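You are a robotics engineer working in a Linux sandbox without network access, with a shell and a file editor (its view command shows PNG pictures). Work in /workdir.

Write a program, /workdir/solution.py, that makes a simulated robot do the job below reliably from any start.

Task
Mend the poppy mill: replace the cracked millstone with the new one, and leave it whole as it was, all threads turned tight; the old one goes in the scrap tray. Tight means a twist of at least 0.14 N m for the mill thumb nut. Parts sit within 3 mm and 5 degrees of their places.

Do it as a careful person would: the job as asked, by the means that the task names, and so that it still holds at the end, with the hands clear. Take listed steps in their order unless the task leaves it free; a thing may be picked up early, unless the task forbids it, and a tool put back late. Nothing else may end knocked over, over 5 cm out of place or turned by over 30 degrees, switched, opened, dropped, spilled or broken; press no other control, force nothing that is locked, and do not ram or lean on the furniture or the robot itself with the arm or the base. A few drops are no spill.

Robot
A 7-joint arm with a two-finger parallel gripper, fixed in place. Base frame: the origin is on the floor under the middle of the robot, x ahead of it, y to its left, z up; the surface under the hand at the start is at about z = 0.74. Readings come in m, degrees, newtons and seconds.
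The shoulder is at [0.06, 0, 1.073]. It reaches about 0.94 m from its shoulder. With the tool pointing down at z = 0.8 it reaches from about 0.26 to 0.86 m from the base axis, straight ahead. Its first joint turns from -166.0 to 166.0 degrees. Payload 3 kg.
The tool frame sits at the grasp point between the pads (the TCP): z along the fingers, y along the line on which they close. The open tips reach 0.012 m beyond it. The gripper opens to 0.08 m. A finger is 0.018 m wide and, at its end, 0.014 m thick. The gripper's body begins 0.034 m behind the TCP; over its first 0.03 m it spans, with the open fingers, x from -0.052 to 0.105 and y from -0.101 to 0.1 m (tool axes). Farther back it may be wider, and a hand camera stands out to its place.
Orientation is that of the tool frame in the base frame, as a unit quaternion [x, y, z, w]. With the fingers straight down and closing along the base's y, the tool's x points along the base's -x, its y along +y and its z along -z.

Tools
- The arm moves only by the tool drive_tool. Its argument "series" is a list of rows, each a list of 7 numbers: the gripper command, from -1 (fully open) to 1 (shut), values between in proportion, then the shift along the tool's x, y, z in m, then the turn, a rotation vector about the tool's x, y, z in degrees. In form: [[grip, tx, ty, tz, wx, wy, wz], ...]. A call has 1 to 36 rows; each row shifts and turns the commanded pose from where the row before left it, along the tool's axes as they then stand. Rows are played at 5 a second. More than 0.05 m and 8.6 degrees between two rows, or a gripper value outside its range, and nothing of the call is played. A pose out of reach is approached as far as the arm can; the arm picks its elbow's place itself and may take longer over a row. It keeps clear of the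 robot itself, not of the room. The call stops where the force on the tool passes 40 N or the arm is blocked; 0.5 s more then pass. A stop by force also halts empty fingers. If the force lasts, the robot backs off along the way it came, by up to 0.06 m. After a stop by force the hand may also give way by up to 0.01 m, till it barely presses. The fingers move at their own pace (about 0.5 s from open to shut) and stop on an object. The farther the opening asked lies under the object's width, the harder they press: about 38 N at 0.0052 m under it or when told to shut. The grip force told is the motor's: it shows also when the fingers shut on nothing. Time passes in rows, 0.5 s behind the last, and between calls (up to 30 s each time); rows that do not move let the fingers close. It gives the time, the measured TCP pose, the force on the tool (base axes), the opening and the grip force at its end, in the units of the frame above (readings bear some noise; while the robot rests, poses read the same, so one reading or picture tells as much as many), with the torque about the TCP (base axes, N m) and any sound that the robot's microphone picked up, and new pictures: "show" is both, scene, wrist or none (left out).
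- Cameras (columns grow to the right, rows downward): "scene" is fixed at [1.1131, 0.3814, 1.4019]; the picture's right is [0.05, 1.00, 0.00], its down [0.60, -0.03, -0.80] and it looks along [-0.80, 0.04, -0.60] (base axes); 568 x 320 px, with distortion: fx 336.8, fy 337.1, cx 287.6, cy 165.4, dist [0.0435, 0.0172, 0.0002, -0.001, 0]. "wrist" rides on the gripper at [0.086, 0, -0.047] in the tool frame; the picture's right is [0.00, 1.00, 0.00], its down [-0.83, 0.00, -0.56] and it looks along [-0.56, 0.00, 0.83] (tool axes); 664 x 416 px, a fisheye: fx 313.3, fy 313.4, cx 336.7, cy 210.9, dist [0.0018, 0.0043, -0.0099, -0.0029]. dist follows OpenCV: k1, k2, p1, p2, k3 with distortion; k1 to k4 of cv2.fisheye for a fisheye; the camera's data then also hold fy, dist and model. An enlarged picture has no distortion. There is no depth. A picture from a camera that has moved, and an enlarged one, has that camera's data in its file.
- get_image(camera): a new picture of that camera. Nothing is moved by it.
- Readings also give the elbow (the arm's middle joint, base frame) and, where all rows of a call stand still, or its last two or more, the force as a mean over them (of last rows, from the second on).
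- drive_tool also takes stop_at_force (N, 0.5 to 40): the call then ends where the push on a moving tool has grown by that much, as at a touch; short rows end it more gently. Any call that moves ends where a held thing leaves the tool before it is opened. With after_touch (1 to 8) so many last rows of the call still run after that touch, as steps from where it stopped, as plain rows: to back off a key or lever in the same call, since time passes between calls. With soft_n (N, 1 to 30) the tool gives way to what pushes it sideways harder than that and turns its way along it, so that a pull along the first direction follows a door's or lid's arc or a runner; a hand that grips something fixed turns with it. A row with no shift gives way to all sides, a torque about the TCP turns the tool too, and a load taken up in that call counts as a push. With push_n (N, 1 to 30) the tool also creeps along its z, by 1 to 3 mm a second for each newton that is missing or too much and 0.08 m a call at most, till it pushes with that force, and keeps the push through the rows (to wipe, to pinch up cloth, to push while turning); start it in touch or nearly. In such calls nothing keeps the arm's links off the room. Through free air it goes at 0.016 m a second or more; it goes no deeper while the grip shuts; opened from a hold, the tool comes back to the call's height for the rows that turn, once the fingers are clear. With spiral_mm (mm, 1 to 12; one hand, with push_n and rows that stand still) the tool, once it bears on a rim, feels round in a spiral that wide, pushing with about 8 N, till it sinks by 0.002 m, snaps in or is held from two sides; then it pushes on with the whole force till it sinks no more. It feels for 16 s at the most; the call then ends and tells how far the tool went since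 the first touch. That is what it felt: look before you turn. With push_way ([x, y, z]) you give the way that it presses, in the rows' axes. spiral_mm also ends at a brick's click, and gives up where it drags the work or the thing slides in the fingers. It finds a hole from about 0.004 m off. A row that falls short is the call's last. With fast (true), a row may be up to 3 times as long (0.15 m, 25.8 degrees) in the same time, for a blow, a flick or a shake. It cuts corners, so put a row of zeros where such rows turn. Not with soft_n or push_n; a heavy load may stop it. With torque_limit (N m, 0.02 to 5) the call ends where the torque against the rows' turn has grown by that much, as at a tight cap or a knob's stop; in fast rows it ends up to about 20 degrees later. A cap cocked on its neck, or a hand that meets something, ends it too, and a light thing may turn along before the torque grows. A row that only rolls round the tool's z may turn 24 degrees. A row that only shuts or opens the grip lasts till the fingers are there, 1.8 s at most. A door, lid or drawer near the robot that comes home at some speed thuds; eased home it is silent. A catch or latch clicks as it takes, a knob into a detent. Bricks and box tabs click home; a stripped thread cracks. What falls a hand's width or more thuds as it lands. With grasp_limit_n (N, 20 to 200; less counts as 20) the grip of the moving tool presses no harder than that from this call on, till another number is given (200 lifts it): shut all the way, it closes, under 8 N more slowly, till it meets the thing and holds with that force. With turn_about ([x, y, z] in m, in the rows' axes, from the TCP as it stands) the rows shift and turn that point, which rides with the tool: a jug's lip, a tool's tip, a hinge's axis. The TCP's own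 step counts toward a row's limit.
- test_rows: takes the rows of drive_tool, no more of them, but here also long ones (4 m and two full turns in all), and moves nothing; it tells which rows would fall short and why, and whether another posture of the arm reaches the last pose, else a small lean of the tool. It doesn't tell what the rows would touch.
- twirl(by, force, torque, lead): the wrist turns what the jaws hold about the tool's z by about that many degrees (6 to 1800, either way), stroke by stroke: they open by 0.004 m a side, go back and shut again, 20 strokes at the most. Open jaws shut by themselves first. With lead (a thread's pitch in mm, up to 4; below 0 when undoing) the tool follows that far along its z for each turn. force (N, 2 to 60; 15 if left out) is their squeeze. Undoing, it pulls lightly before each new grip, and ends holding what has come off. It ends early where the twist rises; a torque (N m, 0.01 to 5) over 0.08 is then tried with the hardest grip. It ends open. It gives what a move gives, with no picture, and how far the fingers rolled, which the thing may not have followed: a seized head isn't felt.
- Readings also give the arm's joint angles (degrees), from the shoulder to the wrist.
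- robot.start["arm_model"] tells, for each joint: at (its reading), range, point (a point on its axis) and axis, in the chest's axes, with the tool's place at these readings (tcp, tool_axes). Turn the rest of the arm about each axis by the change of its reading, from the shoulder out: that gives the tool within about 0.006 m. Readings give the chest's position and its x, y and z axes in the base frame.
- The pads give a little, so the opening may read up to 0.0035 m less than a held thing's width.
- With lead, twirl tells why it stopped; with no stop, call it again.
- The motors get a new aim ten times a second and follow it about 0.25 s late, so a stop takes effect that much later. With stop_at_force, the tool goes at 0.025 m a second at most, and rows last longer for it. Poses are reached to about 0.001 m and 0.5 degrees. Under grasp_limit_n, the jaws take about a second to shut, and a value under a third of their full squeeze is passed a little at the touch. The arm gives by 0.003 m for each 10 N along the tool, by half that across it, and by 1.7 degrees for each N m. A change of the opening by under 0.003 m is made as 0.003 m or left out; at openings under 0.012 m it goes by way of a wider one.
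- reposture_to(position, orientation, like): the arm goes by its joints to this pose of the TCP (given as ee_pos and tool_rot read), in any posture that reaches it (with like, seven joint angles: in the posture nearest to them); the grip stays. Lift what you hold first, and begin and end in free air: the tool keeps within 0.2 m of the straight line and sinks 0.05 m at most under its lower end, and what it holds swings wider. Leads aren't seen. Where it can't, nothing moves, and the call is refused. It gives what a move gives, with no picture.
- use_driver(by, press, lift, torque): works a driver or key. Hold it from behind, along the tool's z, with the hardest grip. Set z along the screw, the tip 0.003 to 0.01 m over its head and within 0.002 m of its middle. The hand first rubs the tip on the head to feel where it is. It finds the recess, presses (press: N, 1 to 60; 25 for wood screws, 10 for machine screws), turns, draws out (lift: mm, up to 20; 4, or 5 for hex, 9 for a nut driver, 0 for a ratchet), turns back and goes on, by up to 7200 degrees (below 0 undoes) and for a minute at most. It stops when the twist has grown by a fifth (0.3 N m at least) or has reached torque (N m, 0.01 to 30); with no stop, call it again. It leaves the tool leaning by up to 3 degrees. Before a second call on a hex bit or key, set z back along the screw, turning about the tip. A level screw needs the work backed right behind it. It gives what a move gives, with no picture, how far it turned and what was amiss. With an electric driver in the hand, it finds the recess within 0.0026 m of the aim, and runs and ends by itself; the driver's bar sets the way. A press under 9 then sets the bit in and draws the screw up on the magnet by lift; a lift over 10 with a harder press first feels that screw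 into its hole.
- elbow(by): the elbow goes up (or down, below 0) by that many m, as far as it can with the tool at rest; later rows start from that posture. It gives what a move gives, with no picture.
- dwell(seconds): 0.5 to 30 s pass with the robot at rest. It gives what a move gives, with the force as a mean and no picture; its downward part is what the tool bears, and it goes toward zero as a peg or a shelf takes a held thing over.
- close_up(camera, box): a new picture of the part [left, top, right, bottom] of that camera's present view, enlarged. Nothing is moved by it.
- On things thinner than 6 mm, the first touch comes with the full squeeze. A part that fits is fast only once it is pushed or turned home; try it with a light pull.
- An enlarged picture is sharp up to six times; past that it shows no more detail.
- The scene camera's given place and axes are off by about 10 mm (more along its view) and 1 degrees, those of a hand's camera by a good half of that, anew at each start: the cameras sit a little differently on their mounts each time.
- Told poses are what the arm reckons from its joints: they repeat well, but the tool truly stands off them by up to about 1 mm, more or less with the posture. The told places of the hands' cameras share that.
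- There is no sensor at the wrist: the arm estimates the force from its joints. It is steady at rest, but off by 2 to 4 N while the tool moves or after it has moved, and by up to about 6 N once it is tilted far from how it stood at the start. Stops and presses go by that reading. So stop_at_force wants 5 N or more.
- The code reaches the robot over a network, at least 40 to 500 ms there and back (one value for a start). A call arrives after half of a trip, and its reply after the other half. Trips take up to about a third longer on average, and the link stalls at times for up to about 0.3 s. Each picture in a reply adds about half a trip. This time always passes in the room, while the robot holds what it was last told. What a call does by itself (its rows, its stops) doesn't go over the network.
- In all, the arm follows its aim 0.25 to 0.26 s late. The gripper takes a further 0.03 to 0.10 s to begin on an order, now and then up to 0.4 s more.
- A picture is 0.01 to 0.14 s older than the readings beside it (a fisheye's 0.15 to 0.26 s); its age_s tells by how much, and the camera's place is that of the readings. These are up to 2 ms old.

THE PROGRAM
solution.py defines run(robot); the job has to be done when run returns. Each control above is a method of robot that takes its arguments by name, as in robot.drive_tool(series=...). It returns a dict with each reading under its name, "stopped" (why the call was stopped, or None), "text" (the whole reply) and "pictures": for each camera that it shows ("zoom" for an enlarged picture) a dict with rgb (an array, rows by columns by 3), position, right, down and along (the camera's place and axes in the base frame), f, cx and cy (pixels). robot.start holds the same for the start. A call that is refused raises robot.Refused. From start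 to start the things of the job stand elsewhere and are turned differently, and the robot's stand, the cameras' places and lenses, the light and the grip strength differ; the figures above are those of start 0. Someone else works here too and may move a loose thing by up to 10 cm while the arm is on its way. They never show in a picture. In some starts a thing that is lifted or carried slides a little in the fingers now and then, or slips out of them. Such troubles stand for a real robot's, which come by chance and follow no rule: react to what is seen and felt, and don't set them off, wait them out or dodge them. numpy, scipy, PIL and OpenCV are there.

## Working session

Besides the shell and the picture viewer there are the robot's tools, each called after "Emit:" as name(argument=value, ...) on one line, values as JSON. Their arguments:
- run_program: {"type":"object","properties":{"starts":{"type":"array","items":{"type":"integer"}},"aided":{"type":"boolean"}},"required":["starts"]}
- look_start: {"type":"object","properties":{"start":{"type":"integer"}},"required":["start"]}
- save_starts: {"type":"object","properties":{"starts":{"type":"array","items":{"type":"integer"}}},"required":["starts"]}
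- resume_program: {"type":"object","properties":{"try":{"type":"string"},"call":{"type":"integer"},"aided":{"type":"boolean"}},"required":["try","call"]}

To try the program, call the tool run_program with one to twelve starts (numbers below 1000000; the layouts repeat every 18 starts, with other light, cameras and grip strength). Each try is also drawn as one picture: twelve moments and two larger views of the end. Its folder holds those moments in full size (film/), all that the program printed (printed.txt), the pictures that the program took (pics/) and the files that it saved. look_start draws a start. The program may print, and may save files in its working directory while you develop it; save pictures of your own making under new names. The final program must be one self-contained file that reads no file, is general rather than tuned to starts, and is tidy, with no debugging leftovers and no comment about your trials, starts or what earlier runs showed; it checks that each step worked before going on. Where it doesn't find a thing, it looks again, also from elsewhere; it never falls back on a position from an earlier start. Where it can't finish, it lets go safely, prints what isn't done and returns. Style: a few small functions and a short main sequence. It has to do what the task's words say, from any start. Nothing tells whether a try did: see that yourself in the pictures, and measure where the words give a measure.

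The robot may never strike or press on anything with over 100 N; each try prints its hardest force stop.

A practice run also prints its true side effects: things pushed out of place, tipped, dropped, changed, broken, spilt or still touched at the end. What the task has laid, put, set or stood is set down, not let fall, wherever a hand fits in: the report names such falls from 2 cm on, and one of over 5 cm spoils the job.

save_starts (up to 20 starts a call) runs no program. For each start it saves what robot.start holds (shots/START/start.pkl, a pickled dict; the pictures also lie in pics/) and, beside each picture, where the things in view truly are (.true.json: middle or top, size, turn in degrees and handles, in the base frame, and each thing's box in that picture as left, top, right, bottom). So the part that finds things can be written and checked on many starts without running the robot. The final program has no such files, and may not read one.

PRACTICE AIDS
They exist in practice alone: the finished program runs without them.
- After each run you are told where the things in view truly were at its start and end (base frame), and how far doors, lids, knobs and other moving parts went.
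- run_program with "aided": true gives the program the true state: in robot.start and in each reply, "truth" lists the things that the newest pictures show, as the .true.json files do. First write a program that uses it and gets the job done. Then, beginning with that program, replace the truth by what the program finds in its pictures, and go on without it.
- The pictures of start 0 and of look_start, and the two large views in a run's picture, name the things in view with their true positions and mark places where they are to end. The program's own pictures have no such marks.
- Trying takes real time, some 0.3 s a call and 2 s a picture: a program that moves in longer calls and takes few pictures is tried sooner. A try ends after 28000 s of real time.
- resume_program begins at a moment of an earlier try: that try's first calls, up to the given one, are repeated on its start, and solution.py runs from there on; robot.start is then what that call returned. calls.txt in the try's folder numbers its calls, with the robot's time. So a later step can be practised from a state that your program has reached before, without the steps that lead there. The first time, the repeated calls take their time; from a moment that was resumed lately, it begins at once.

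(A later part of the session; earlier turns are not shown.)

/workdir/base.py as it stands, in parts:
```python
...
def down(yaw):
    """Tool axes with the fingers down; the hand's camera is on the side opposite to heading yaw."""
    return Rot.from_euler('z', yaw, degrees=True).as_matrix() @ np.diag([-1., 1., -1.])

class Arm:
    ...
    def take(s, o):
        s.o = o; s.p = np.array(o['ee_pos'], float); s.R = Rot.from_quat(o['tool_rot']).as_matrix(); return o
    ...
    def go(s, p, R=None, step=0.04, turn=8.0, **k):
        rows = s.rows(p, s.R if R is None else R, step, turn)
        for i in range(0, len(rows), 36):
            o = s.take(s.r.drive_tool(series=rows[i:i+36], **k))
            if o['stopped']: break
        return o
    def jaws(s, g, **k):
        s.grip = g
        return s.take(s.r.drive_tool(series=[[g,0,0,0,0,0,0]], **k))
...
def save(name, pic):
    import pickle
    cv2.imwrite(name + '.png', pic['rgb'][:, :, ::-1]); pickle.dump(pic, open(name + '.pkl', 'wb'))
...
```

View /workdir/tmp/a.png

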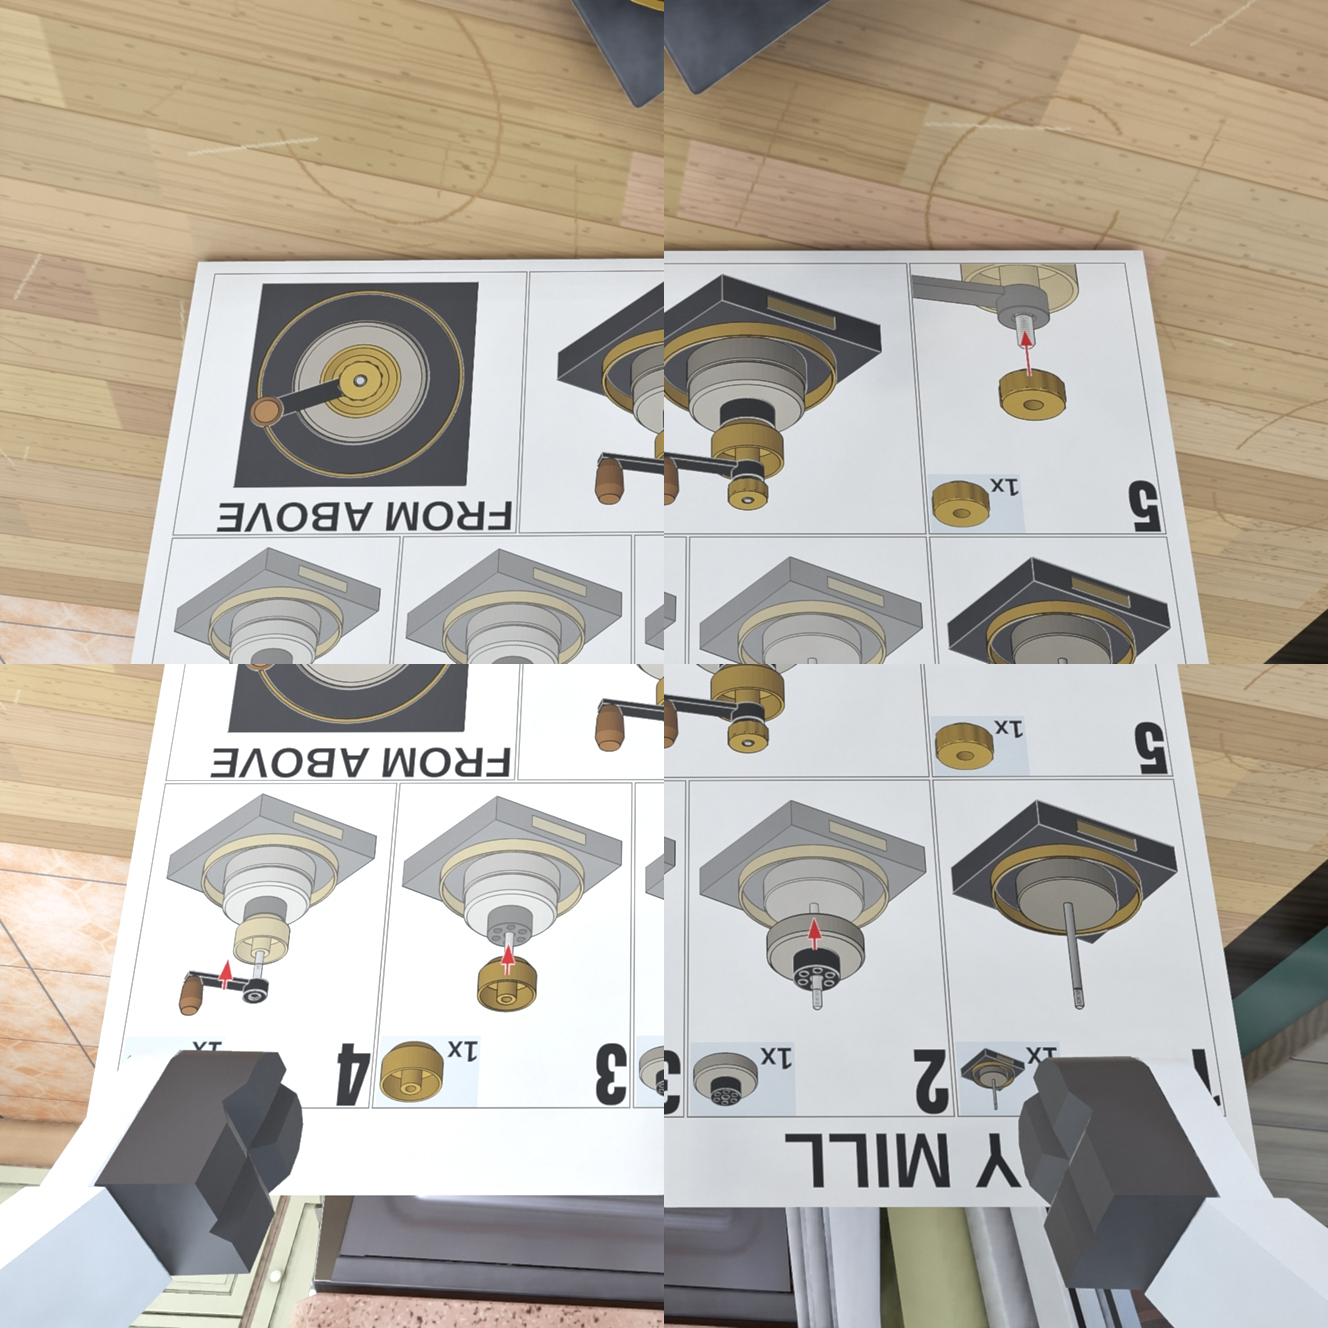

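View /workdir/tmp/b.png

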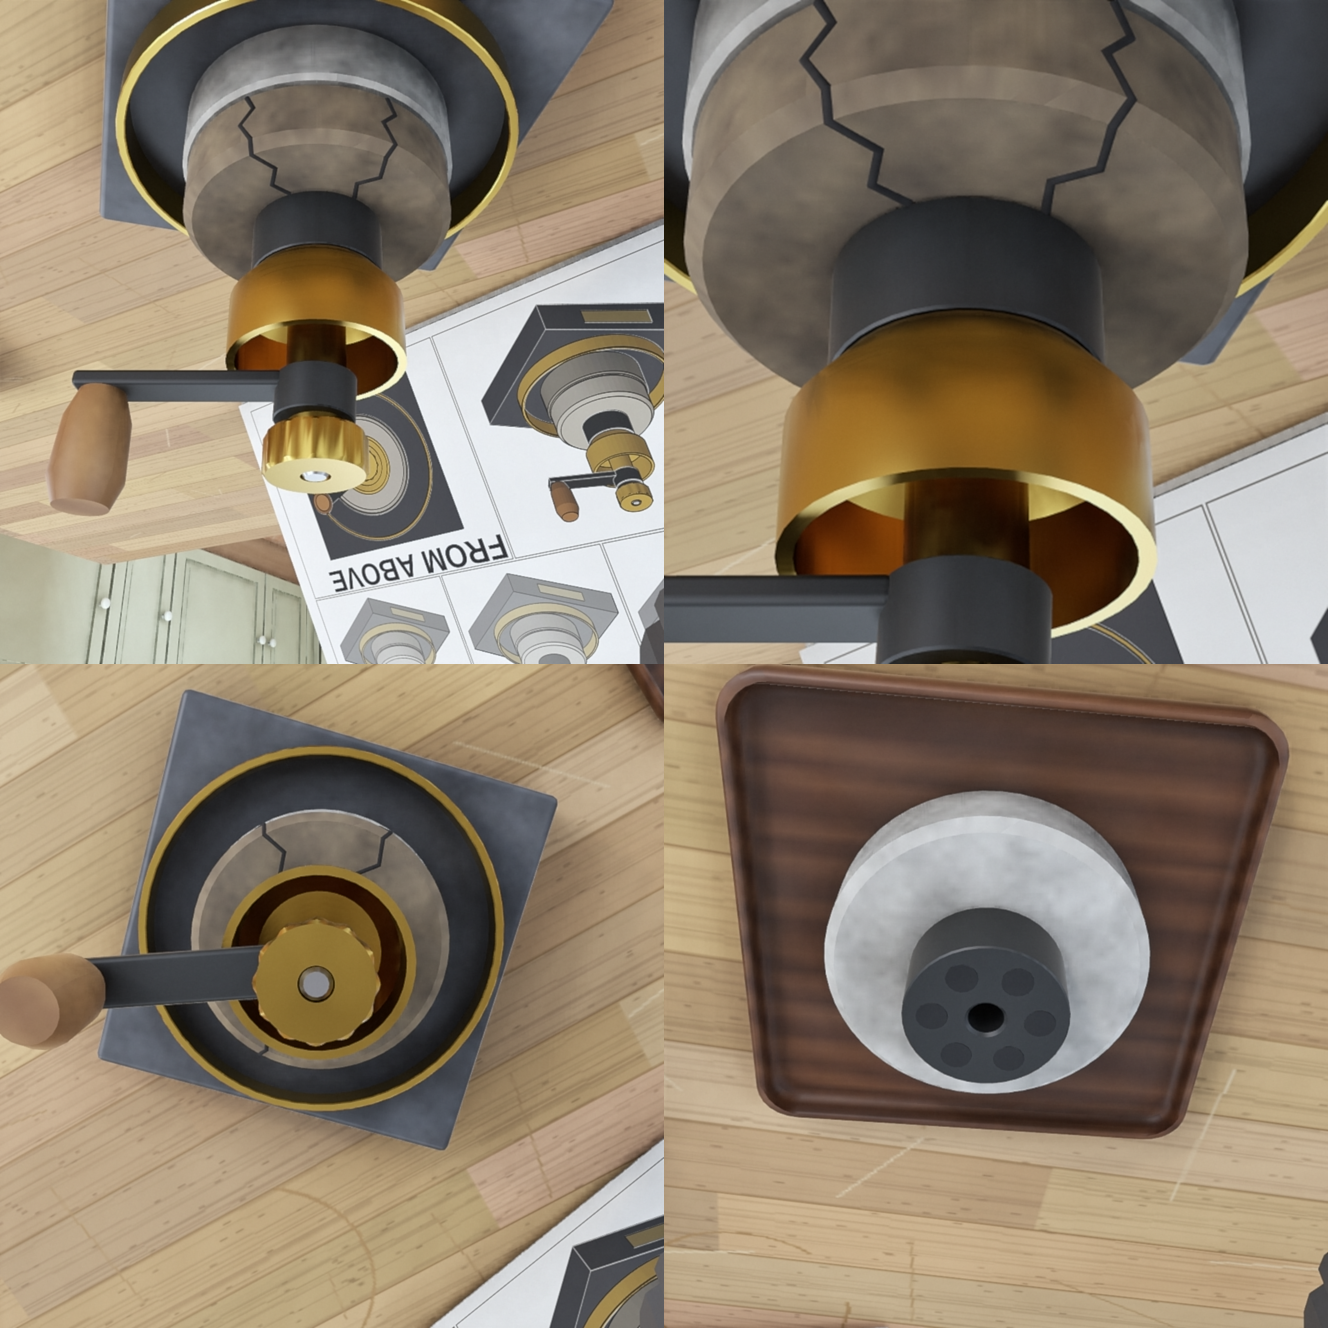

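```bash
cd /workdir; cat >> base.py <<'EOF'
def project(pic, P):
    P = np.atleast_2d(np.asarray(P, float)) - pic['position']
    x, y, z = P @ pic['right'], P @ pic['down'], P @ pic['along']
    model = pic.get('model'); k = pic.get('dist')
    if model == 'fisheye':
        r = np.hypot(x, y) + 1e-12; t = np.arctan2(r, z)
        d = t * (1 + k[0]*t**2 + k[1]*t**4 + k[2]*t**6 + k[3]*t**8) / r
        u, v = x * d, y * d
    else:
        u, v = x / z, y / z
        if k is not None:
            r2 = u*u + v*v; g = 1 + k[0]*r2 + k[1]*r2**2 + k[4]*r2**3
            u, v = u*g + 2*k[2]*u*v + k[3]*(r2 + 2*u*u), v*g + k[2]*(r2 + 2*v*v) + 2*k[3]*u*v
    return np.stack([pic['cx'] + pic['f']*u, pic['cy'] + pic.get('fy', pic['f'])*v], -1)
EOF
cat > body.py <<'EOF'
def run(robot):
    a = Arm(robot)
    sc = robot.start['pictures']['scene']
    P = np.array([0.66, 0.38, 1.12])
    v = P + [0,0,0.04] - sc['position']; v /= np.linalg.norm(v)
    def shot(name):
        c = project(sc, a.p - a.R[:,2]*0.05)[0]
        z = robot.close_up(camera='scene', box=[int(c[0]-85), int(c[1]-85), int(c[0]+85), int(c[1]+85)])
        pic = z['pictures']['zoom']; pic['p'] = a.p; pic['R'] = a.R
        save(name, pic); print(z['text'], a.o['text'])
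    a.go(P, down(0))
    # tool y along the view
    y = -v; z = np.array([0,0,-1.]); z -= y*(z@y); z /= np.linalg.norm(z)
    R = np.stack([np.cross(y,z), y, z], 1)
    a.go(P, R); shot('h_side')
    a.go(P, R @ Rot.from_euler('z', 90, degrees=True).as_matrix()); shot('h_a')
    a.go(P, R)
    a.go(P, R @ Rot.from_euler('z', -90, degrees=True).as_matrix()); shot('h_b')
    a.go(P, R)
    a.go(P, R @ Rot.from_euler('x', -60, degrees=True).as_matrix()); shot('h_c')
EOF
cat base.py body.py > solution.py
```

```text
(no output)
```

Emit:
run_program(starts=[0], aided=true)

```text
start 0: the program ran to its end; ended at 19 s after 11 calls; force stops 0; side effects: none; picture: runs/003_start0/film.png
truly, at the start (base frame, m): poppy mill middle [0.259, 0.457, 0.82], turned -45.0 degrees; new millstone middle [0.033, 0.386, 0.765], turned 5.0 degrees; brass seed cup middle [0.259, 0.457, 0.853], turned -45.0 degrees; mill crank middle [0.289, 0.443, 0.889], turned -25.0 degrees; mill thumb nut middle [0.259, 0.457, 0.893], turned -45.0 degrees; cracked millstone middle [0.259, 0.457, 0.815], turned -45.0 degrees; scrap top [0.617, 0.476, 0.744], turned -15.0 degrees; poppy mill leaflet middle [0.228, 0.725, 0.873], turned 12.0 degrees; small wooden tray middle [0.033, 0.386, 0.746], turned 5.0 degrees
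truly, at the end (base frame, m): poppy mill middle [0.259, 0.457, 0.82], turned -45.0 degrees; brass seed cup middle [0.259, 0.457, 0.853], turned -45.0 degrees; mill crank middle [0.289, 0.443, 0.889], turned -25.0 degrees; cracked millstone middle [0.259, 0.457, 0.815], turned -45.0 degrees; scrap top [0.617, 0.476, 0.744], turned -15.0 degrees; scrap tray middle [0.617, 0.476, 0.751], turned -15.0 degrees
1.89 times; it has an f, cx and cy of its own clock: 6.9
ee_pos: [0.66, 0.3781, 1.1197]
tool_rot: [0.685, 0.686, 0.171, 0.175]
wrist_force: [0.5, 0.5, -0.6]
wrist_torque: [-0.14, -0.07, 0.12]
finger_gap: 0.08
finger_force: 0.2
joint angles: [85.8, 26.6, -59.2, 99.0, 10.1, 42.7, 118.3]
elbow: [0.1439, 0.1741, 1.3371]
joints allow a turn about the tool's z of: [20.0, -340.0]
chest position: [-0.0, -0.0, 1.0731]
chest axes: [[1.0, 0.0, 0.0], [0.0, 1.0, 0.0], [0.0, 0.0, 1.0]]
1.89 times; it has an f, cx and cy of its own clock: 8.8
ee_pos: [0.6596, 0.3806, 1.1194]
tool_rot: [0.845, 0.476, 0.212, 0.119]
wrist_force: [-0.6, 1.5, -1.0]
wrist_torque: [0.05, -0.25, 0.11]
finger_gap: 0.08
finger_force: 0.0
joint angles: [90.3, 91.7, -114.9, 93.4, 91.6, 86.9, 118.8]
elbow: [0.133, 0.3171, 1.098]
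out of reach, approached as far as the arm can: row 5 (row 5: joint 7 at its end (1 is at the shoulder); short by 0.0 m and 6.0 degrees)
joints allow a turn about the tool's z of: [0.0, -320.0]
chest position: [-0.0, -0.0, 1.0731]
chest axes: [[1.0, 0.0002, 0.0], [-0.0002, 1.0, 0.0], [0.0, 0.0, 1.0]]
1.89 times; it has an f, cx and cy of its own clock: 14.0
ee_pos: [0.6601, 0.3808, 1.1198]
tool_rot: [-0.003, 0.97, 0.0, 0.241]
wrist_force: [-0.3, -0.7, -1.3]
wrist_torque: [0.0, -0.14, 0.22]
finger_gap: 0.08
finger_force: 0.1
joint angles: [94.7, 78.9, -104.5, 93.3, 78.6, 75.7, -1.9]
elbow: [0.114, 0.312, 1.154]
joints allow a turn about the tool's z of: [120.0, -210.0]
chest position: [-0.0001, -0.0001, 1.0731]
chest axes: [[1.0, 0.0, 0.0001], [0.0, 1.0, 0.0001], [-0.0001, -0.0001, 1.0]]
1.89 times; it has an f, cx and cy of its own clock: 19.3
ee_pos: [0.6597, 0.3807, 1.1213]
tool_rot: [0.505, 0.507, 0.495, 0.492]
wrist_force: [-4.4, 0.7, -3.3]
wrist_torque: [0.24, -0.82, 0.38]
finger_gap: 0.08
finger_force: 0.0
joint angles: [103.1, 89.7, -86.7, 102.0, 115.1, -2.0, 65.5]
elbow: [0.0689, 0.326, 1.0699]
joints allow a turn about the tool's z of: [110.0, -280.0]
chest position: [-0.0, -0.0001, 1.0731]
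chest axes: [[1.0, 0.0, 0.0], [0.0, 1.0, 0.0001], [0.0, -0.0001, 1.0]]
```

```bash
cd /workdir; cat > tmp/hand.py <<'EOF'
import sys; sys.path.insert(0,'/workdir')
from base import *
import pickle
ims=[]
for n in ['h_side','h_b','h_c']:
    pic=pickle.load(open(f'runs/003_start0/{n}.pkl','rb'))
    s=2.5
    im=cv2.resize(pic['rgb'][:,:,::-1],None,fx=s,fy=s,interpolation=cv2.INTER_CUBIC)
    ax = 0 if n!='h_b' else 1
    for i in range(-6,7):
        for j in range(-7,2):
            q=np.zeros(3); q[ax]=i*0.02; q[2]=j*0.02
            if n=='h_c': q=np.array([i*0.02,(j+3)*0.02,-0.034])
            u=(project(pic,pic['p']+pic['R']@q)[0]+0.5)*s
            cv2.circle(im,(int(u[0]),int(u[1])),2 if (i or j) else 4,(0,0,255),-1)
    ims.append(im[:, :800]); print(im.shape)
cv2.imwrite('tmp/a.png',np.hstack(ims))
EOF
python3 tmp/hand.py
```

```text
(798, 1420, 3)
(798, 1420, 3)
(798, 1420, 3)
```

View /workdir/tmp/a.png

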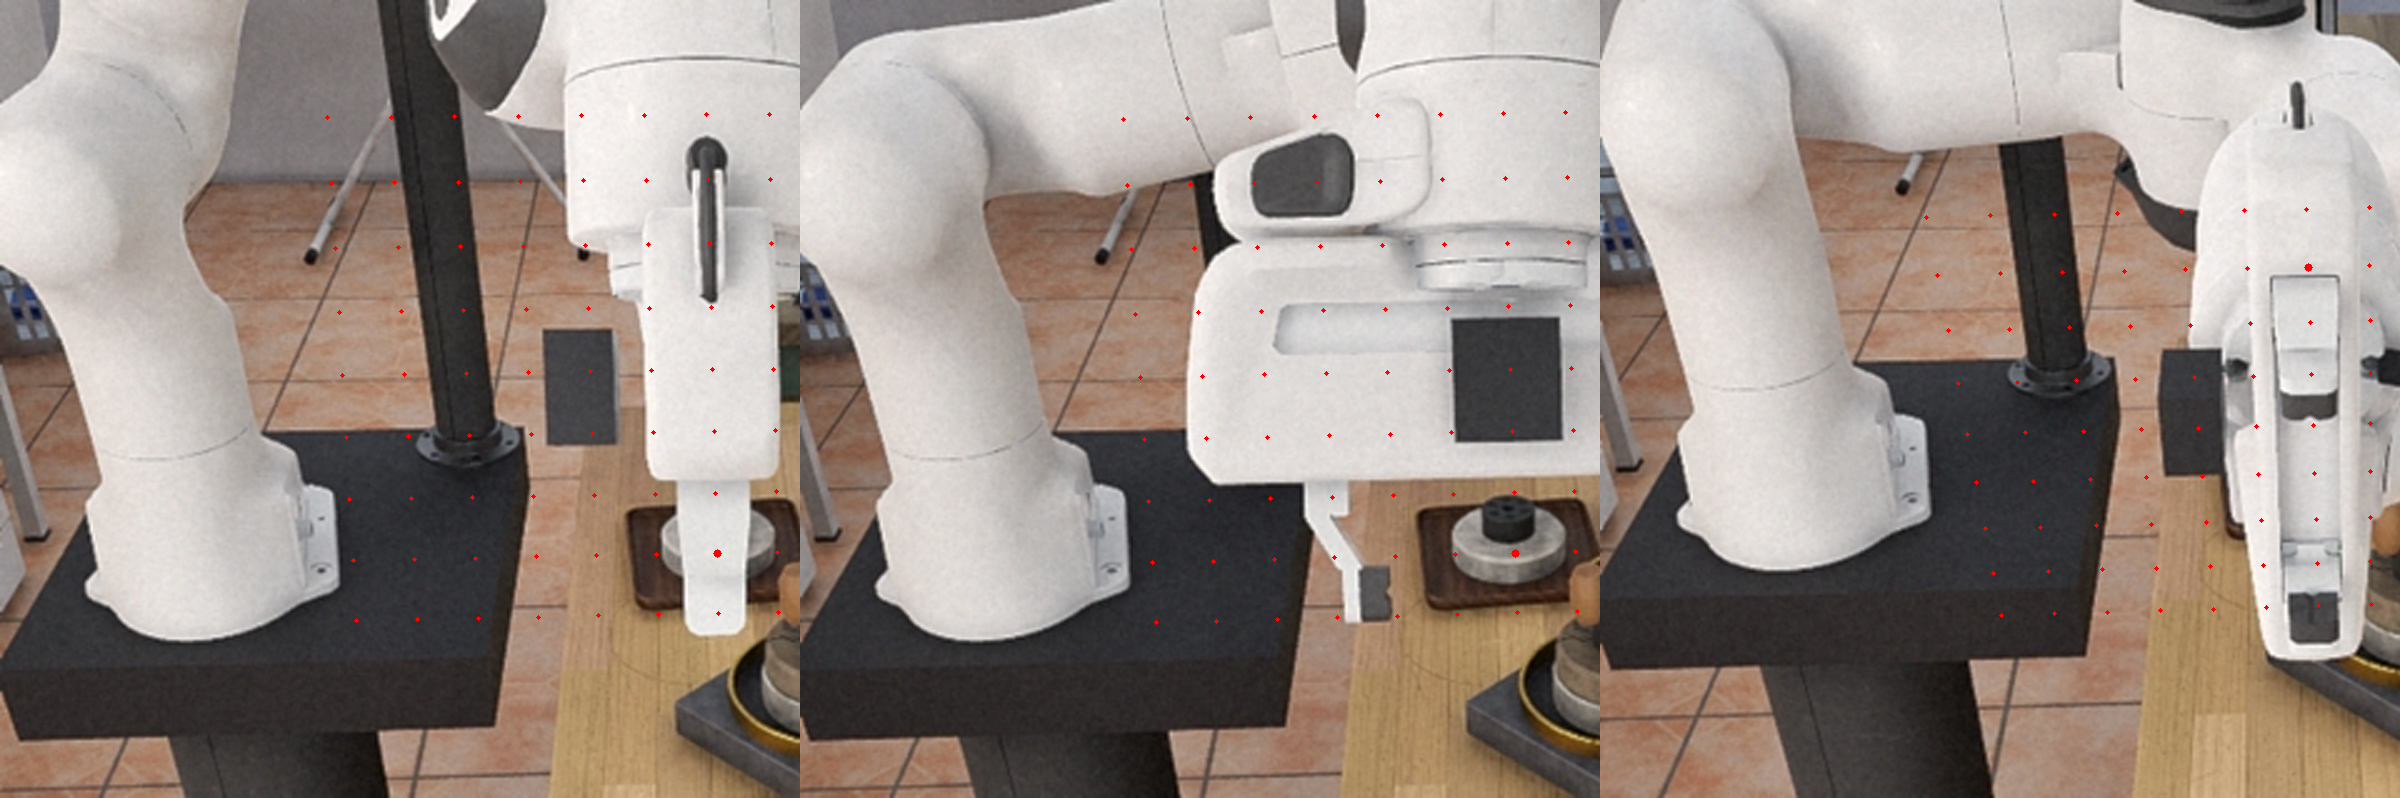

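```bash
cd /workdir; sed -i 's/im\[:, :800\]/im[:, 380:1100]/' tmp/hand.py; python3 tmp/hand.py
```

```text
(798, 1420, 3)
(798, 1420, 3)
(798, 1420, 3)
```

View /workdir/tmp/a.png

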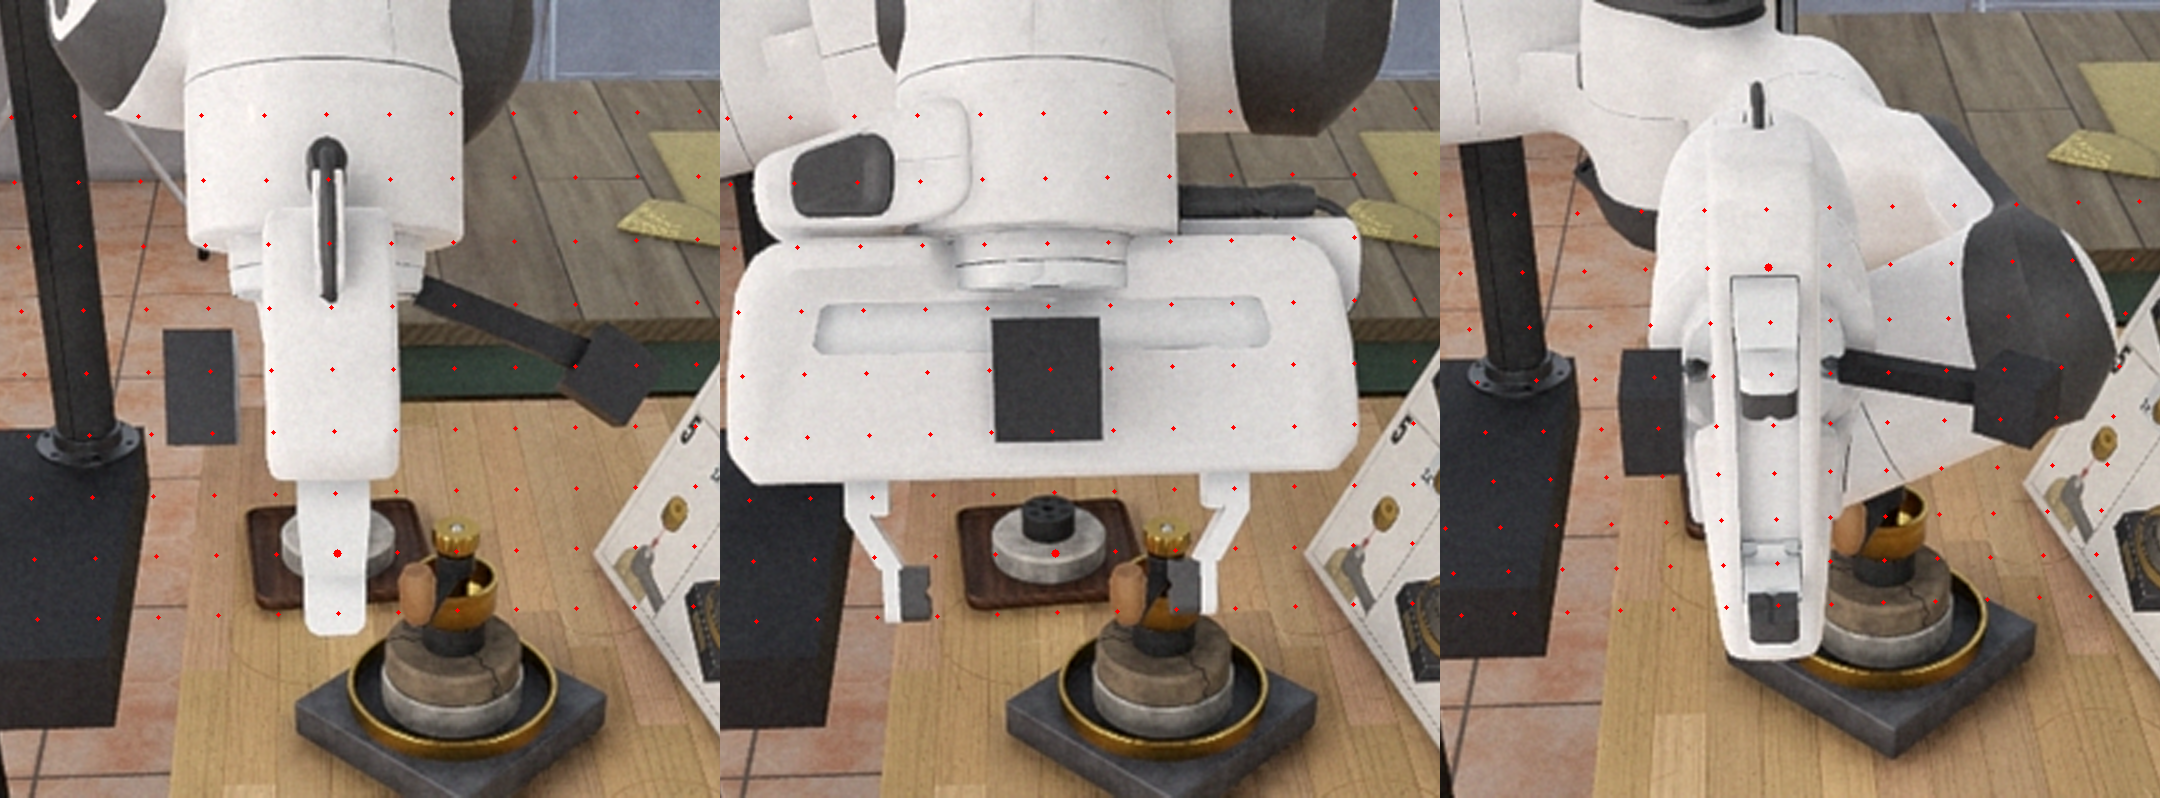

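```bash
cd /workdir; cat >> base.py <<'EOF'
def pose(az, tilt=0.0):
    """Tool axes: the camera's side faces azimuth az, and the fingers lean that way by tilt."""
    return Rot.from_euler('z', az, degrees=True).as_matrix() @ np.diag([1., -1., -1.]) @ Rot.from_euler('y', tilt, degrees=True).as_matrix()
def gap(w): return float(np.clip(1 - w / 0.04, -1, 1))
def zoom(a, P, half, name):
    """close-up around point P, half = half width in m"""
    w = dict(a.r.start['pictures']['wrist']) if 'wrist' in a.r.start.get('pictures', {}) else dict(W0)
    cp = a.p + a.R @ [0.086, 0, -0.047]
    w.update(position=cp, right=a.R @ [0,1,0], down=a.R @ [-0.8275,0,-0.5615], along=a.R @ [-0.5615,0,0.8275])
    c = project(w, P)[0]; h = w['f'] * half / np.linalg.norm(np.array(P) - cp)
    b = [int(max(0,c[0]-h)), int(max(0,c[1]-h)), int(min(663,c[0]+h)), int(min(415,c[1]+h))]
    z = a.r.close_up(camera='wrist', box=b)
    pic = z['pictures']['zoom']; pic['p'] = a.p; pic['R'] = a.R; pic['truth'] = z.get('truth'); pic['box'] = b
    save(name, pic); return pic
W0 = dict(f=313.3, fy=313.4, cx=336.7, cy=210.9, dist=[0.0018, 0.0043, -0.0099, -0.0029], model='fisheye')
def brief(tag, o):
    print(tag, '|', ' | '.join(l for l in o['text'].split('\n') if not l.startswith(('chest','elbow'))))
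EOF
cat > body.py <<'EOF'
def run(robot):
    a = Arm(robot)
    m = np.array([0.259, 0.457, 0.0])
    rad = np.degrees(np.arctan2(m[1], m[0]-0.06))
    a.grip = gap(0.046)
    for k, az in enumerate([rad+180, rad+270, rad+360]):
        o = a.go(m + [0,0,0.93], pose(az)); brief('view', o)
        zoom(a, m + [0,0,0.84], 0.10, f'mill{k}'); zoom(a, m + [0,0,0.895], 0.025, f'nut{k}')
    a.go(m + [0,0,0.93], pose(rad+270)); a.go(m + [0,0,0.93], pose(rad+225))
    o = a.go(m + [0,0,0.899], stop_at_force=8); brief('down', o)
    for i in range(4):
        o = a.take(robot.twirl(by=-1800, force=15, lead=-1.25)); brief('twirl', o); print({k:v for k,v in o.items() if k not in ('text','pictures','truth')})
        zoom(a, a.p, 0.035, f'tw{i}')
        if o['finger_force'] > 3: break
EOF
cat base.py body.py > solution.py
```

```text
(no output)
```

Emit:
run_program(starts=[0], aided=true)

```text
start 0: the program ran to its end; ended at 206 s after 18 calls; force stops 0; side effects: qn nut is still touched; picture: runs/004_start0/film.png
truly, at the start (base frame, m): poppy mill middle [0.259, 0.457, 0.82], turned -45.0 degrees; new millstone middle [0.033, 0.386, 0.765], turned 5.0 degrees; brass seed cup middle [0.259, 0.457, 0.853], turned -45.0 degrees; mill crank middle [0.289, 0.443, 0.889], turned -25.0 degrees; mill thumb nut middle [0.259, 0.457, 0.893], turned -45.0 degrees; cracked millstone middle [0.259, 0.457, 0.815], turned -45.0 degrees; scrap top [0.617, 0.476, 0.744], turned -15.0 degrees; poppy mill leaflet middle [0.228, 0.725, 0.873], turned 12.0 degrees; small wooden tray middle [0.033, 0.386, 0.746], turned 5.0 degrees
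truly, at the end (base frame, m): poppy mill middle [0.259, 0.457, 0.82], turned -45.0 degrees; new millstone middle [0.033, 0.386, 0.765], turned 5.0 degrees; brass seed cup middle [0.259, 0.457, 0.853], turned -45.0 degrees; mill crank middle [0.289, 0.443, 0.888], turned -25.0 degrees; mill thumb nut middle [0.259, 0.457, 0.905], turned 128.0 degrees; cracked millstone middle [0.259, 0.457, 0.815], turned -45.0 degrees; scrap top [0.617, 0.476, 0.744], turned -15.0 degrees; poppy mill leaflet middle [0.228, 0.725, 0.873], turned 12.0 degrees; small wooden tray middle [0.033, 0.386, 0.746], turned 5.0 degrees; scrap tray middle [0.617, 0.476, 0.751], turned -15.0 degrees
 tool_rot: [0.756, 0.655, -0.004, 0.003] | wrist_force: [0.3, 0.4, -0.3] | mean force: [0.32, 0.2, -0.28] | wrist_torque: [-0.1, 0.09, 0.18] | finger_gap: 0.0458 | finger_force: 0.0 | joint angles: [23.0, 10.2, 42.8, 137.0, -12.0, 36.7, -186.6] | fingers rolled: -871.0 | strokes: 7
{'stopped': None, 'clock': 90.2, 'ee_pos': [0.2592, 0.4568, 0.9025], 'tool_rot': [0.756, 0.655, -0.004, 0.003], 'wrist_force': [0.3, 0.4, -0.3], 'mean force': [0.32, 0.2, -0.28], 'wrist_torque': [-0.1, 0.09, 0.18], 'finger_gap': 0.0458, 'finger_force': 0.0, 'joint angles': [23.0, 10.2, 42.8, 137.0, -12.0, 36.7, -186.6], 'elbow': [0.1451, 0.097, 1.373], 'chest position': [-0.0, -0.0, 1.0731], 'chest axes': [[1.0, 0.0, 0.0], [0.0, 1.0, 0.0], [0.0, 0.0, 1.0]], 'fingers rolled': -871.0, 'strokes': 7}
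twirl | clock: 161.9 | ee_pos: [0.2591, 0.4567, 0.9062] | tool_rot: [0.558, 0.83, 0.001, 0.006] | wrist_force: [0.3, -1.3, 1.4] | mean force: [0.35, -1.34, 1.76] | wrist_torque: [0.16, 0.0, 0.13] | finger_gap: 0.0448 | finger_force: 0.1 | joint angles: [1.4, 16.2, 64.1, 136.6, -24.8, 38.8, -207.8] | fingers rolled: -930.0 | strokes: 6
{'stopped': None, 'clock': 161.9, 'ee_pos': [0.2591, 0.4567, 0.9062], 'tool_rot': [0.558, 0.83, 0.001, 0.006], 'wrist_force': [0.3, -1.3, 1.4], 'mean force': [0.35, -1.34, 1.76], 'wrist_torque': [0.16, 0.0, 0.13], 'finger_gap': 0.0448, 'finger_force': 0.1, 'joint angles': [1.4, 16.2, 64.1, 136.6, -24.8, 38.8, -207.8], 'elbow': [0.181, 0.0771, 1.366], 'chest position': [-0.0, -0.0, 1.0731], 'chest axes': [[1.0, 0.0, 0.0], [0.0, 1.0, 0.0], [0.0, 0.0, 1.0]], 'fingers rolled': -930.0, 'strokes': 6}
twirl | clock: 205.5 | ee_pos: [0.2582, 0.4567, 0.9123] | tool_rot: [0.553, 0.833, 0.0, -0.001] | wrist_force: [-1.3, 0.3, 0.0] | wrist_torque: [-0.15, -0.09, 0.01] | finger_gap: 0.0289 | finger_force: 19.0 | joint angles: [-5.6, 19.4, 71.0, 136.2, -28.7, 40.8, -206.0] | fingers rolled: -540.0 | strokes: 4 | stopped: it has come off its thread and is still held
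{'stopped': 'it has come off its thread and is still held', 'clock': 205.5, 'ee_pos': [0.2582, 0.4567, 0.9123], 'tool_rot': [0.553, 0.833, 0.0, -0.001], 'wrist_force': [-1.3, 0.3, 0.0], 'wrist_torque': [-0.15, -0.09, 0.01], 'finger_gap': 0.0289, 'finger_force': 19.0, 'joint angles': [-5.6, 19.4, 71.0, 136.2, -28.7, 40.8, -206.0], 'elbow': [0.1968, 0.0652, 1.3619], 'chest position': [-0.0, -0.0, 1.0731], 'chest axes': [[1.0, 0.0, 0.0], [0.0, 1.0, 0.0], [0.0, 0.0, 1.0]], 'fingers rolled': -540.0, 'strokes': 4}
```

```bash
cd /workdir; cat runs/004_start0/calls.txt | tail -9; cut -c1-330 runs/004_start0/printed.txt | head -6; cat > tmp/mont.py <<'EOF'
import sys,cv2,numpy as np
d=sys.argv[1]; cols=int(sys.argv[2]); sz=int(sys.argv[3]); ims=[]
for n in sys.argv[4:]:
    im=cv2.imread(f'{d}/{n}.png'); s=sz/max(im.shape[:2]); im=cv2.resize(im,None,fx=s,fy=s,interpolation=cv2.INTER_AREA)
    c=np.zeros((sz,sz,3),np.uint8); c[:im.shape[0],:im.shape[1]]=im[:sz,:sz]; cv2.putText(c,n,(4,14),0,0.5,(0,255,255),1); ims.append(c)
while len(ims)%cols: ims.append(np.zeros_like(ims[0]))
cv2.imwrite('/workdir/tmp/a.png',np.vstack([np.hstack(ims[i:i+cols]) for i in range(0,len(ims),cols)]))
EOF
python3 tmp/mont.py runs/004_start0 3 450 mill0 mill1 mill2 nut0 nut1 nut2 tw0 tw1 tw2
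```

```text
10 12.2 s drive_tool
11 14.0 s drive_tool
12 15.8 s drive_tool
13 90.2 s twirl
14 90.3 s close_up
15 161.9 s twirl
16 161.9 s close_up
17 205.5 s twirl
18 205.6 s close_up
view | clock: 2.5 | ee_pos: [0.2599, 0.4572, 0.9302] | tool_rot: [-0.549, 0.836, -0.001, 0.0] | wrist_force: [-1.5, 0.9, 0.7] | wrist_torque: [-0.08, -0.18, 0.19] | finger_gap: 0.046 | finger_force: 0.1 | joint angles: [71.1, 4.0, -4.7, 136.8, 0.4, 39.4, -0.4] | joints allow a turn about the tool's z of: [120.0, -210.0]
view | clock: 5.8 | ee_pos: [0.2578, 0.4568, 0.9302] | tool_rot: [0.979, -0.204, 0.001, 0.0] | wrist_force: [0.4, 1.9, -0.7] | wrist_torque: [-0.33, -0.07, 0.09] | finger_gap: 0.046 | finger_force: 0.0 | joint angles: [65.2, 3.8, 1.4, 137.0, -0.4, 39.2, -89.6] | joints allow a turn about the tool's z of: [210.0, -120.0]
view | clock: 9.0 | ee_pos: [0.259, 0.4568, 0.9303] | tool_rot: [0.837, 0.548, 0.001, -0.002] | wrist_force: [0.3, 1.1, 0.0] | wrist_torque: [-0.19, 0.16, 0.09] | finger_gap: 0.046 | finger_force: 0.0 | joint angles: [59.3, 3.8, 7.1, 137.1, -0.6, 38.9, -179.5] | joints allow a turn about the tool's z of: [300.0, -30.0]
down | clock: 15.8 | ee_pos: [0.2592, 0.4571, 0.8987] | tool_rot: [0.827, -0.562, 0.0, 0.0] | wrist_force: [0.2, -0.4, -0.4] | wrist_torque: [-0.02, -0.06, 0.12] | finger_gap: 0.046 | finger_force: 0.0 | joint angles: [61.0, 7.8, 5.4, 137.6, -1.2, 34.6, -44.3] | joints allow a turn about the tool's z of: [170.0, -170.0]
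twirl | clock: 90.2 | ee_pos: [0.2592, 0.4568, 0.9025] | tool_rot: [0.756, 0.655, -0.004, 0.003] | wrist_force: [0.3, 0.4, -0.3] | mean force: [0.32, 0.2, -0.28] | wrist_torque: [-0.1, 0.09, 0.18] | finger_gap: 0.0458 | finger_force: 0.0 | joint angles: [23.0, 10.2, 42.8, 137.0, -12.0, 36.7, -186.6] | fingers rolled: -871.0 | st
{'stopped': None, 'clock': 90.2, 'ee_pos': [0.2592, 0.4568, 0.9025], 'tool_rot': [0.756, 0.655, -0.004, 0.003], 'wrist_force': [0.3, 0.4, -0.3], 'mean force': [0.32, 0.2, -0.28], 'wrist_torque': [-0.1, 0.09, 0.18], 'finger_gap': 0.0458, 'finger_force': 0.0, 'joint angles': [23.0, 10.2, 42.8, 137.0, -12.0, 36.7, -186.6], 'elbow':
```

View /workdir/tmp/a.png

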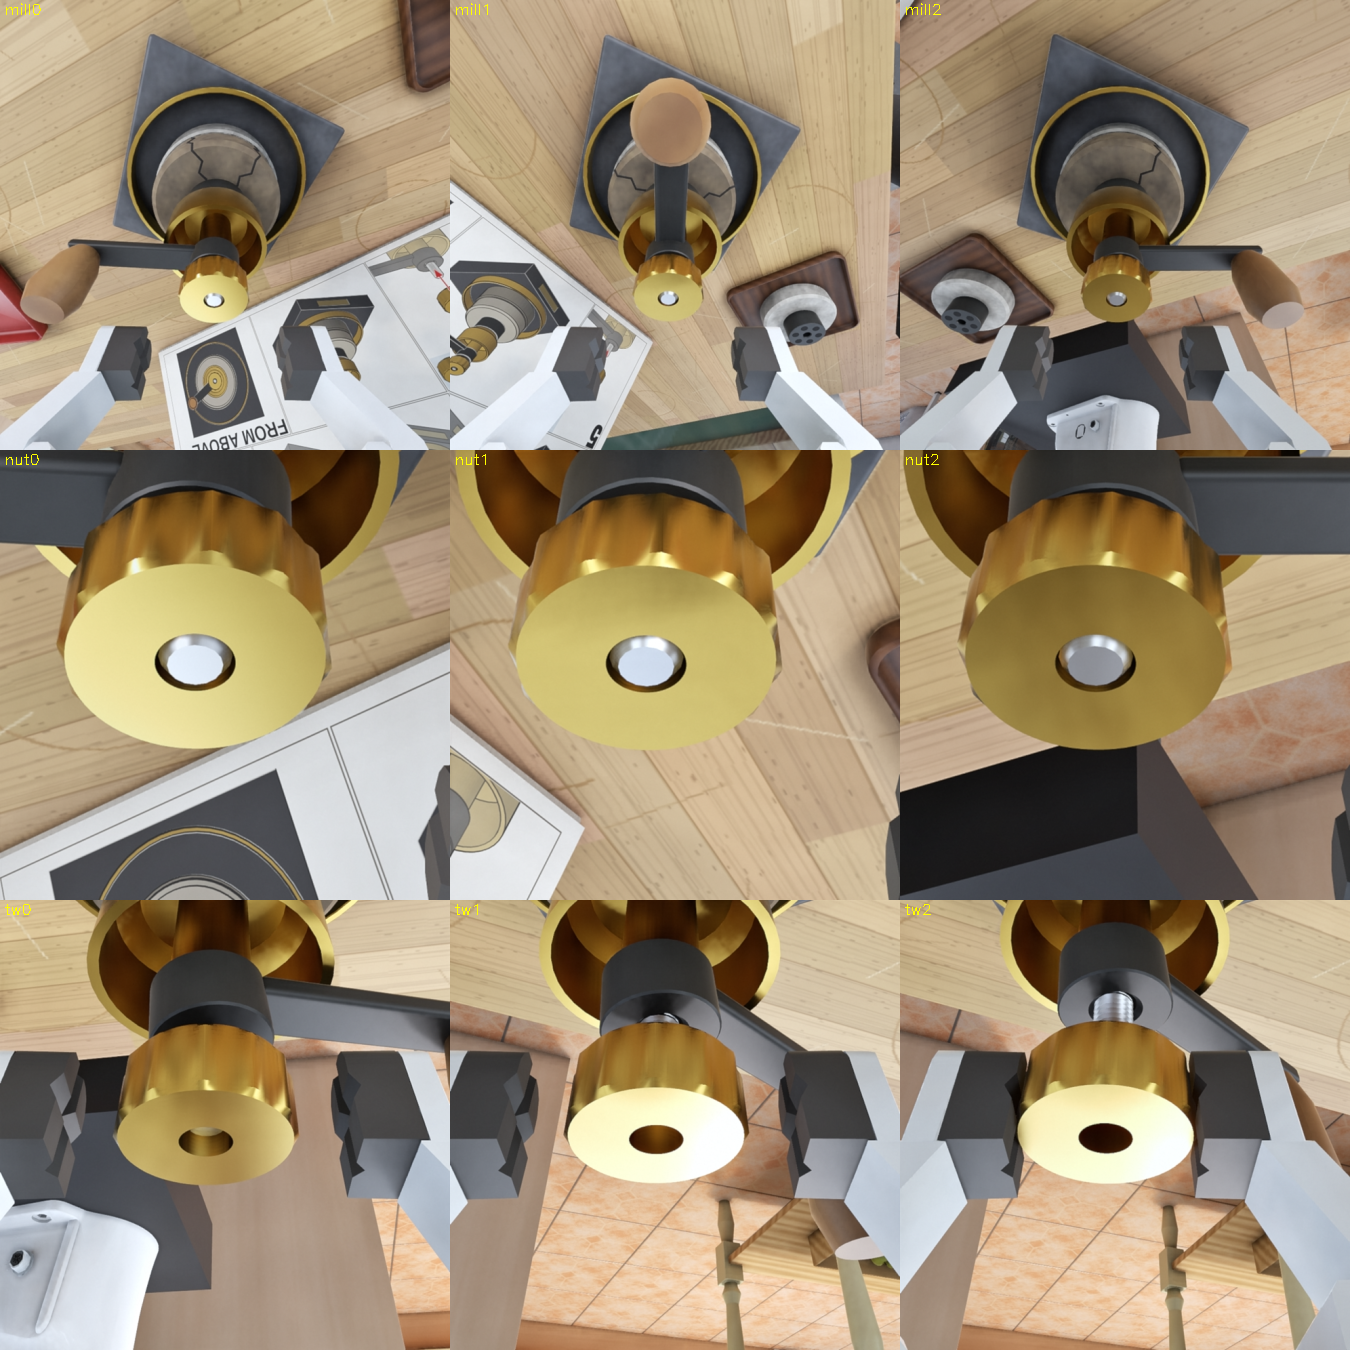

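```bash
cd /workdir; cat > body.py <<'EOF'
def tr(a, tag):
    o = a.r.get_image(camera='wrist')
    print(tag, [(t['name'], t.get('centre'), t['yaw'], t.get('tilt'), t.get('foot_top_z')) for t in o['truth'] if t['name'] in ('mill thumb nut','mill crank','brass seed cup','cracked millstone','new millstone')])
def setdown(a, z):
    a.go([a.p[0], a.p[1], z + 0.008])
    o = a.go([a.p[0], a.p[1], z - 0.008], step=0.002, stop_at_force=6); brief('setdown', o)
def run(robot):
    a = Arm(robot); a.grip = 1.0
    m = np.array([0.259, 0.457, 0.0])
    rad = np.degrees(np.arctan2(m[1], m[0]-0.06))
    o = a.go(m + [0,0,0.95]); brief('lift', o)
    a.go(m + [0,0,0.95], pose(rad+270)); a.go(m + [0,0,0.95], pose(rad+200))
    zoom(a, a.p, 0.03, 'nut_held'); tr(a, 'held')
    N = np.array([0.42,0.35,0]); C = np.array([0.43,0.46,0]); U = np.array([0.42,0.56,0])
    a.go(N + [0,0,0.95]); setdown(a, 0.7545); a.jaws(gap(0.046)); a.go(N + [0,0,0.80]); zoom(a, N + [0,0,0.75], 0.03, 'nut_table'); tr(a, 'nut down')
    a.go(N + [0,0,0.95])
    a.go(m + [0,0,0.93], pose(155)); zoom(a, m + [0,0,0.89], 0.03, 'crank0'); zoom(a, m + [0.02,0,0.88], 0.07, 'crank0w')
    a.jaws(gap(0.036))
    o = a.go(m + [0,0,0.886], stop_at_force=8); brief('down', o)
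    o = a.jaws(1); brief('crank grip', o); zoom(a, a.p, 0.03, 'crank_held0')
    o = a.go(m + [0,0,0.93], step=0.005, stop_at_force=12); brief('lift', o); zoom(a, a.p, 0.03, 'crank_held1'); tr(a, 'crank held')
    a.go(m + [0,0,0.95]); a.go(C + [0,0,0.95], pose(180)); setdown(a, 0.756); a.jaws(gap(0.04)); a.go(C + [0,0,0.81]); zoom(a, C + [0.02,0,0.75], 0.07, 'crank_table'); tr(a, 'crank down')
    a.go(C + [0,0,0.97])
    a.go(m + [0,0,0.97], pose(rad+200)); a.go(m + [0,0,0.97], pose(rad+290))
    a.jaws(-1)
    az = rad + 330
    R = pose(az, 50)
    a.go(m + [0,0,0.97], pose(az))
    o = a.go(m + [0,0,0.94], R); brief('tilt', o); zoom(a, m + [0,0,0.86], 0.08, 'cup0')
    back = -R[:,2]*0.06
    o = a.go(m + [0,0,0.865] + back); brief('pre', o); zoom(a, m + [0,0,0.86], 0.08, 'cup1')
    o = a.go(m + [0,0,0.865], stop_at_force=8); brief('at', o); zoom(a, m + [0,0,0.86], 0.05, 'cup2')
    o = a.jaws(1); brief('cup grip', o); zoom(a, m + [0,0,0.86], 0.05, 'cup3')
    o = a.go(m + [0,0,0.95], step=0.005, stop_at_force=12); brief('lift', o); zoom(a, a.p, 0.05, 'cup4'); tr(a, 'cup held')
    a.go(U + [0,0,0.95]); setdown(a, 0.769); a.jaws(-1); a.go(U + [0,0,0.81]); zoom(a, U + [0,0,0.76], 0.05, 'cup_table'); tr(a, 'cup down')
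    a.go(U + [0,0,0.95])
    o = a.go(m + [0,0,0.95]); zoom(a, m + [0,0,0.83], 0.08, 'st0')
    o = a.go(m + [0,0,0.833] + back*1.5); brief('pre', o); zoom(a, m + [0,0,0.83], 0.08, 'st1')
    o = a.go(m + [0,0,0.833], stop_at_force=8); brief('at', o); zoom(a, m + [0,0,0.83], 0.06, 'st2')
    o = a.jaws(1); brief('stone grip', o); zoom(a, m + [0,0,0.83], 0.06, 'st3')
    o = a.go(m + [0,0,0.96], step=0.005, stop_at_force=20); brief('lift', o); zoom(a, a.p, 0.06, 'st4'); tr(a, 'stone held')
    S = np.array([0.617,0.476,0])
    a.go(S + [0,0,0.96]); setdown(a, 0.783); a.jaws(-1); a.go(S + [0,0,0.83]); zoom(a, S + [0,0,0.76], 0.11, 'st_scrap'); tr(a, 'stone down')
    a.go(S + [0,0,0.97]); a.go(m + [0,0,0.96]); zoom(a, m + [0,0,0.83], 0.08, 'bare0')
    a.go(m + [0,0,0.94] + back*1.5); zoom(a, m + [0,0,0.84], 0.08, 'bare1'); zoom(a, m + [0,0,0.89], 0.02, 'bare2')
EOF
cat base.py body.py > solution.py
```

```text
(no output)
```

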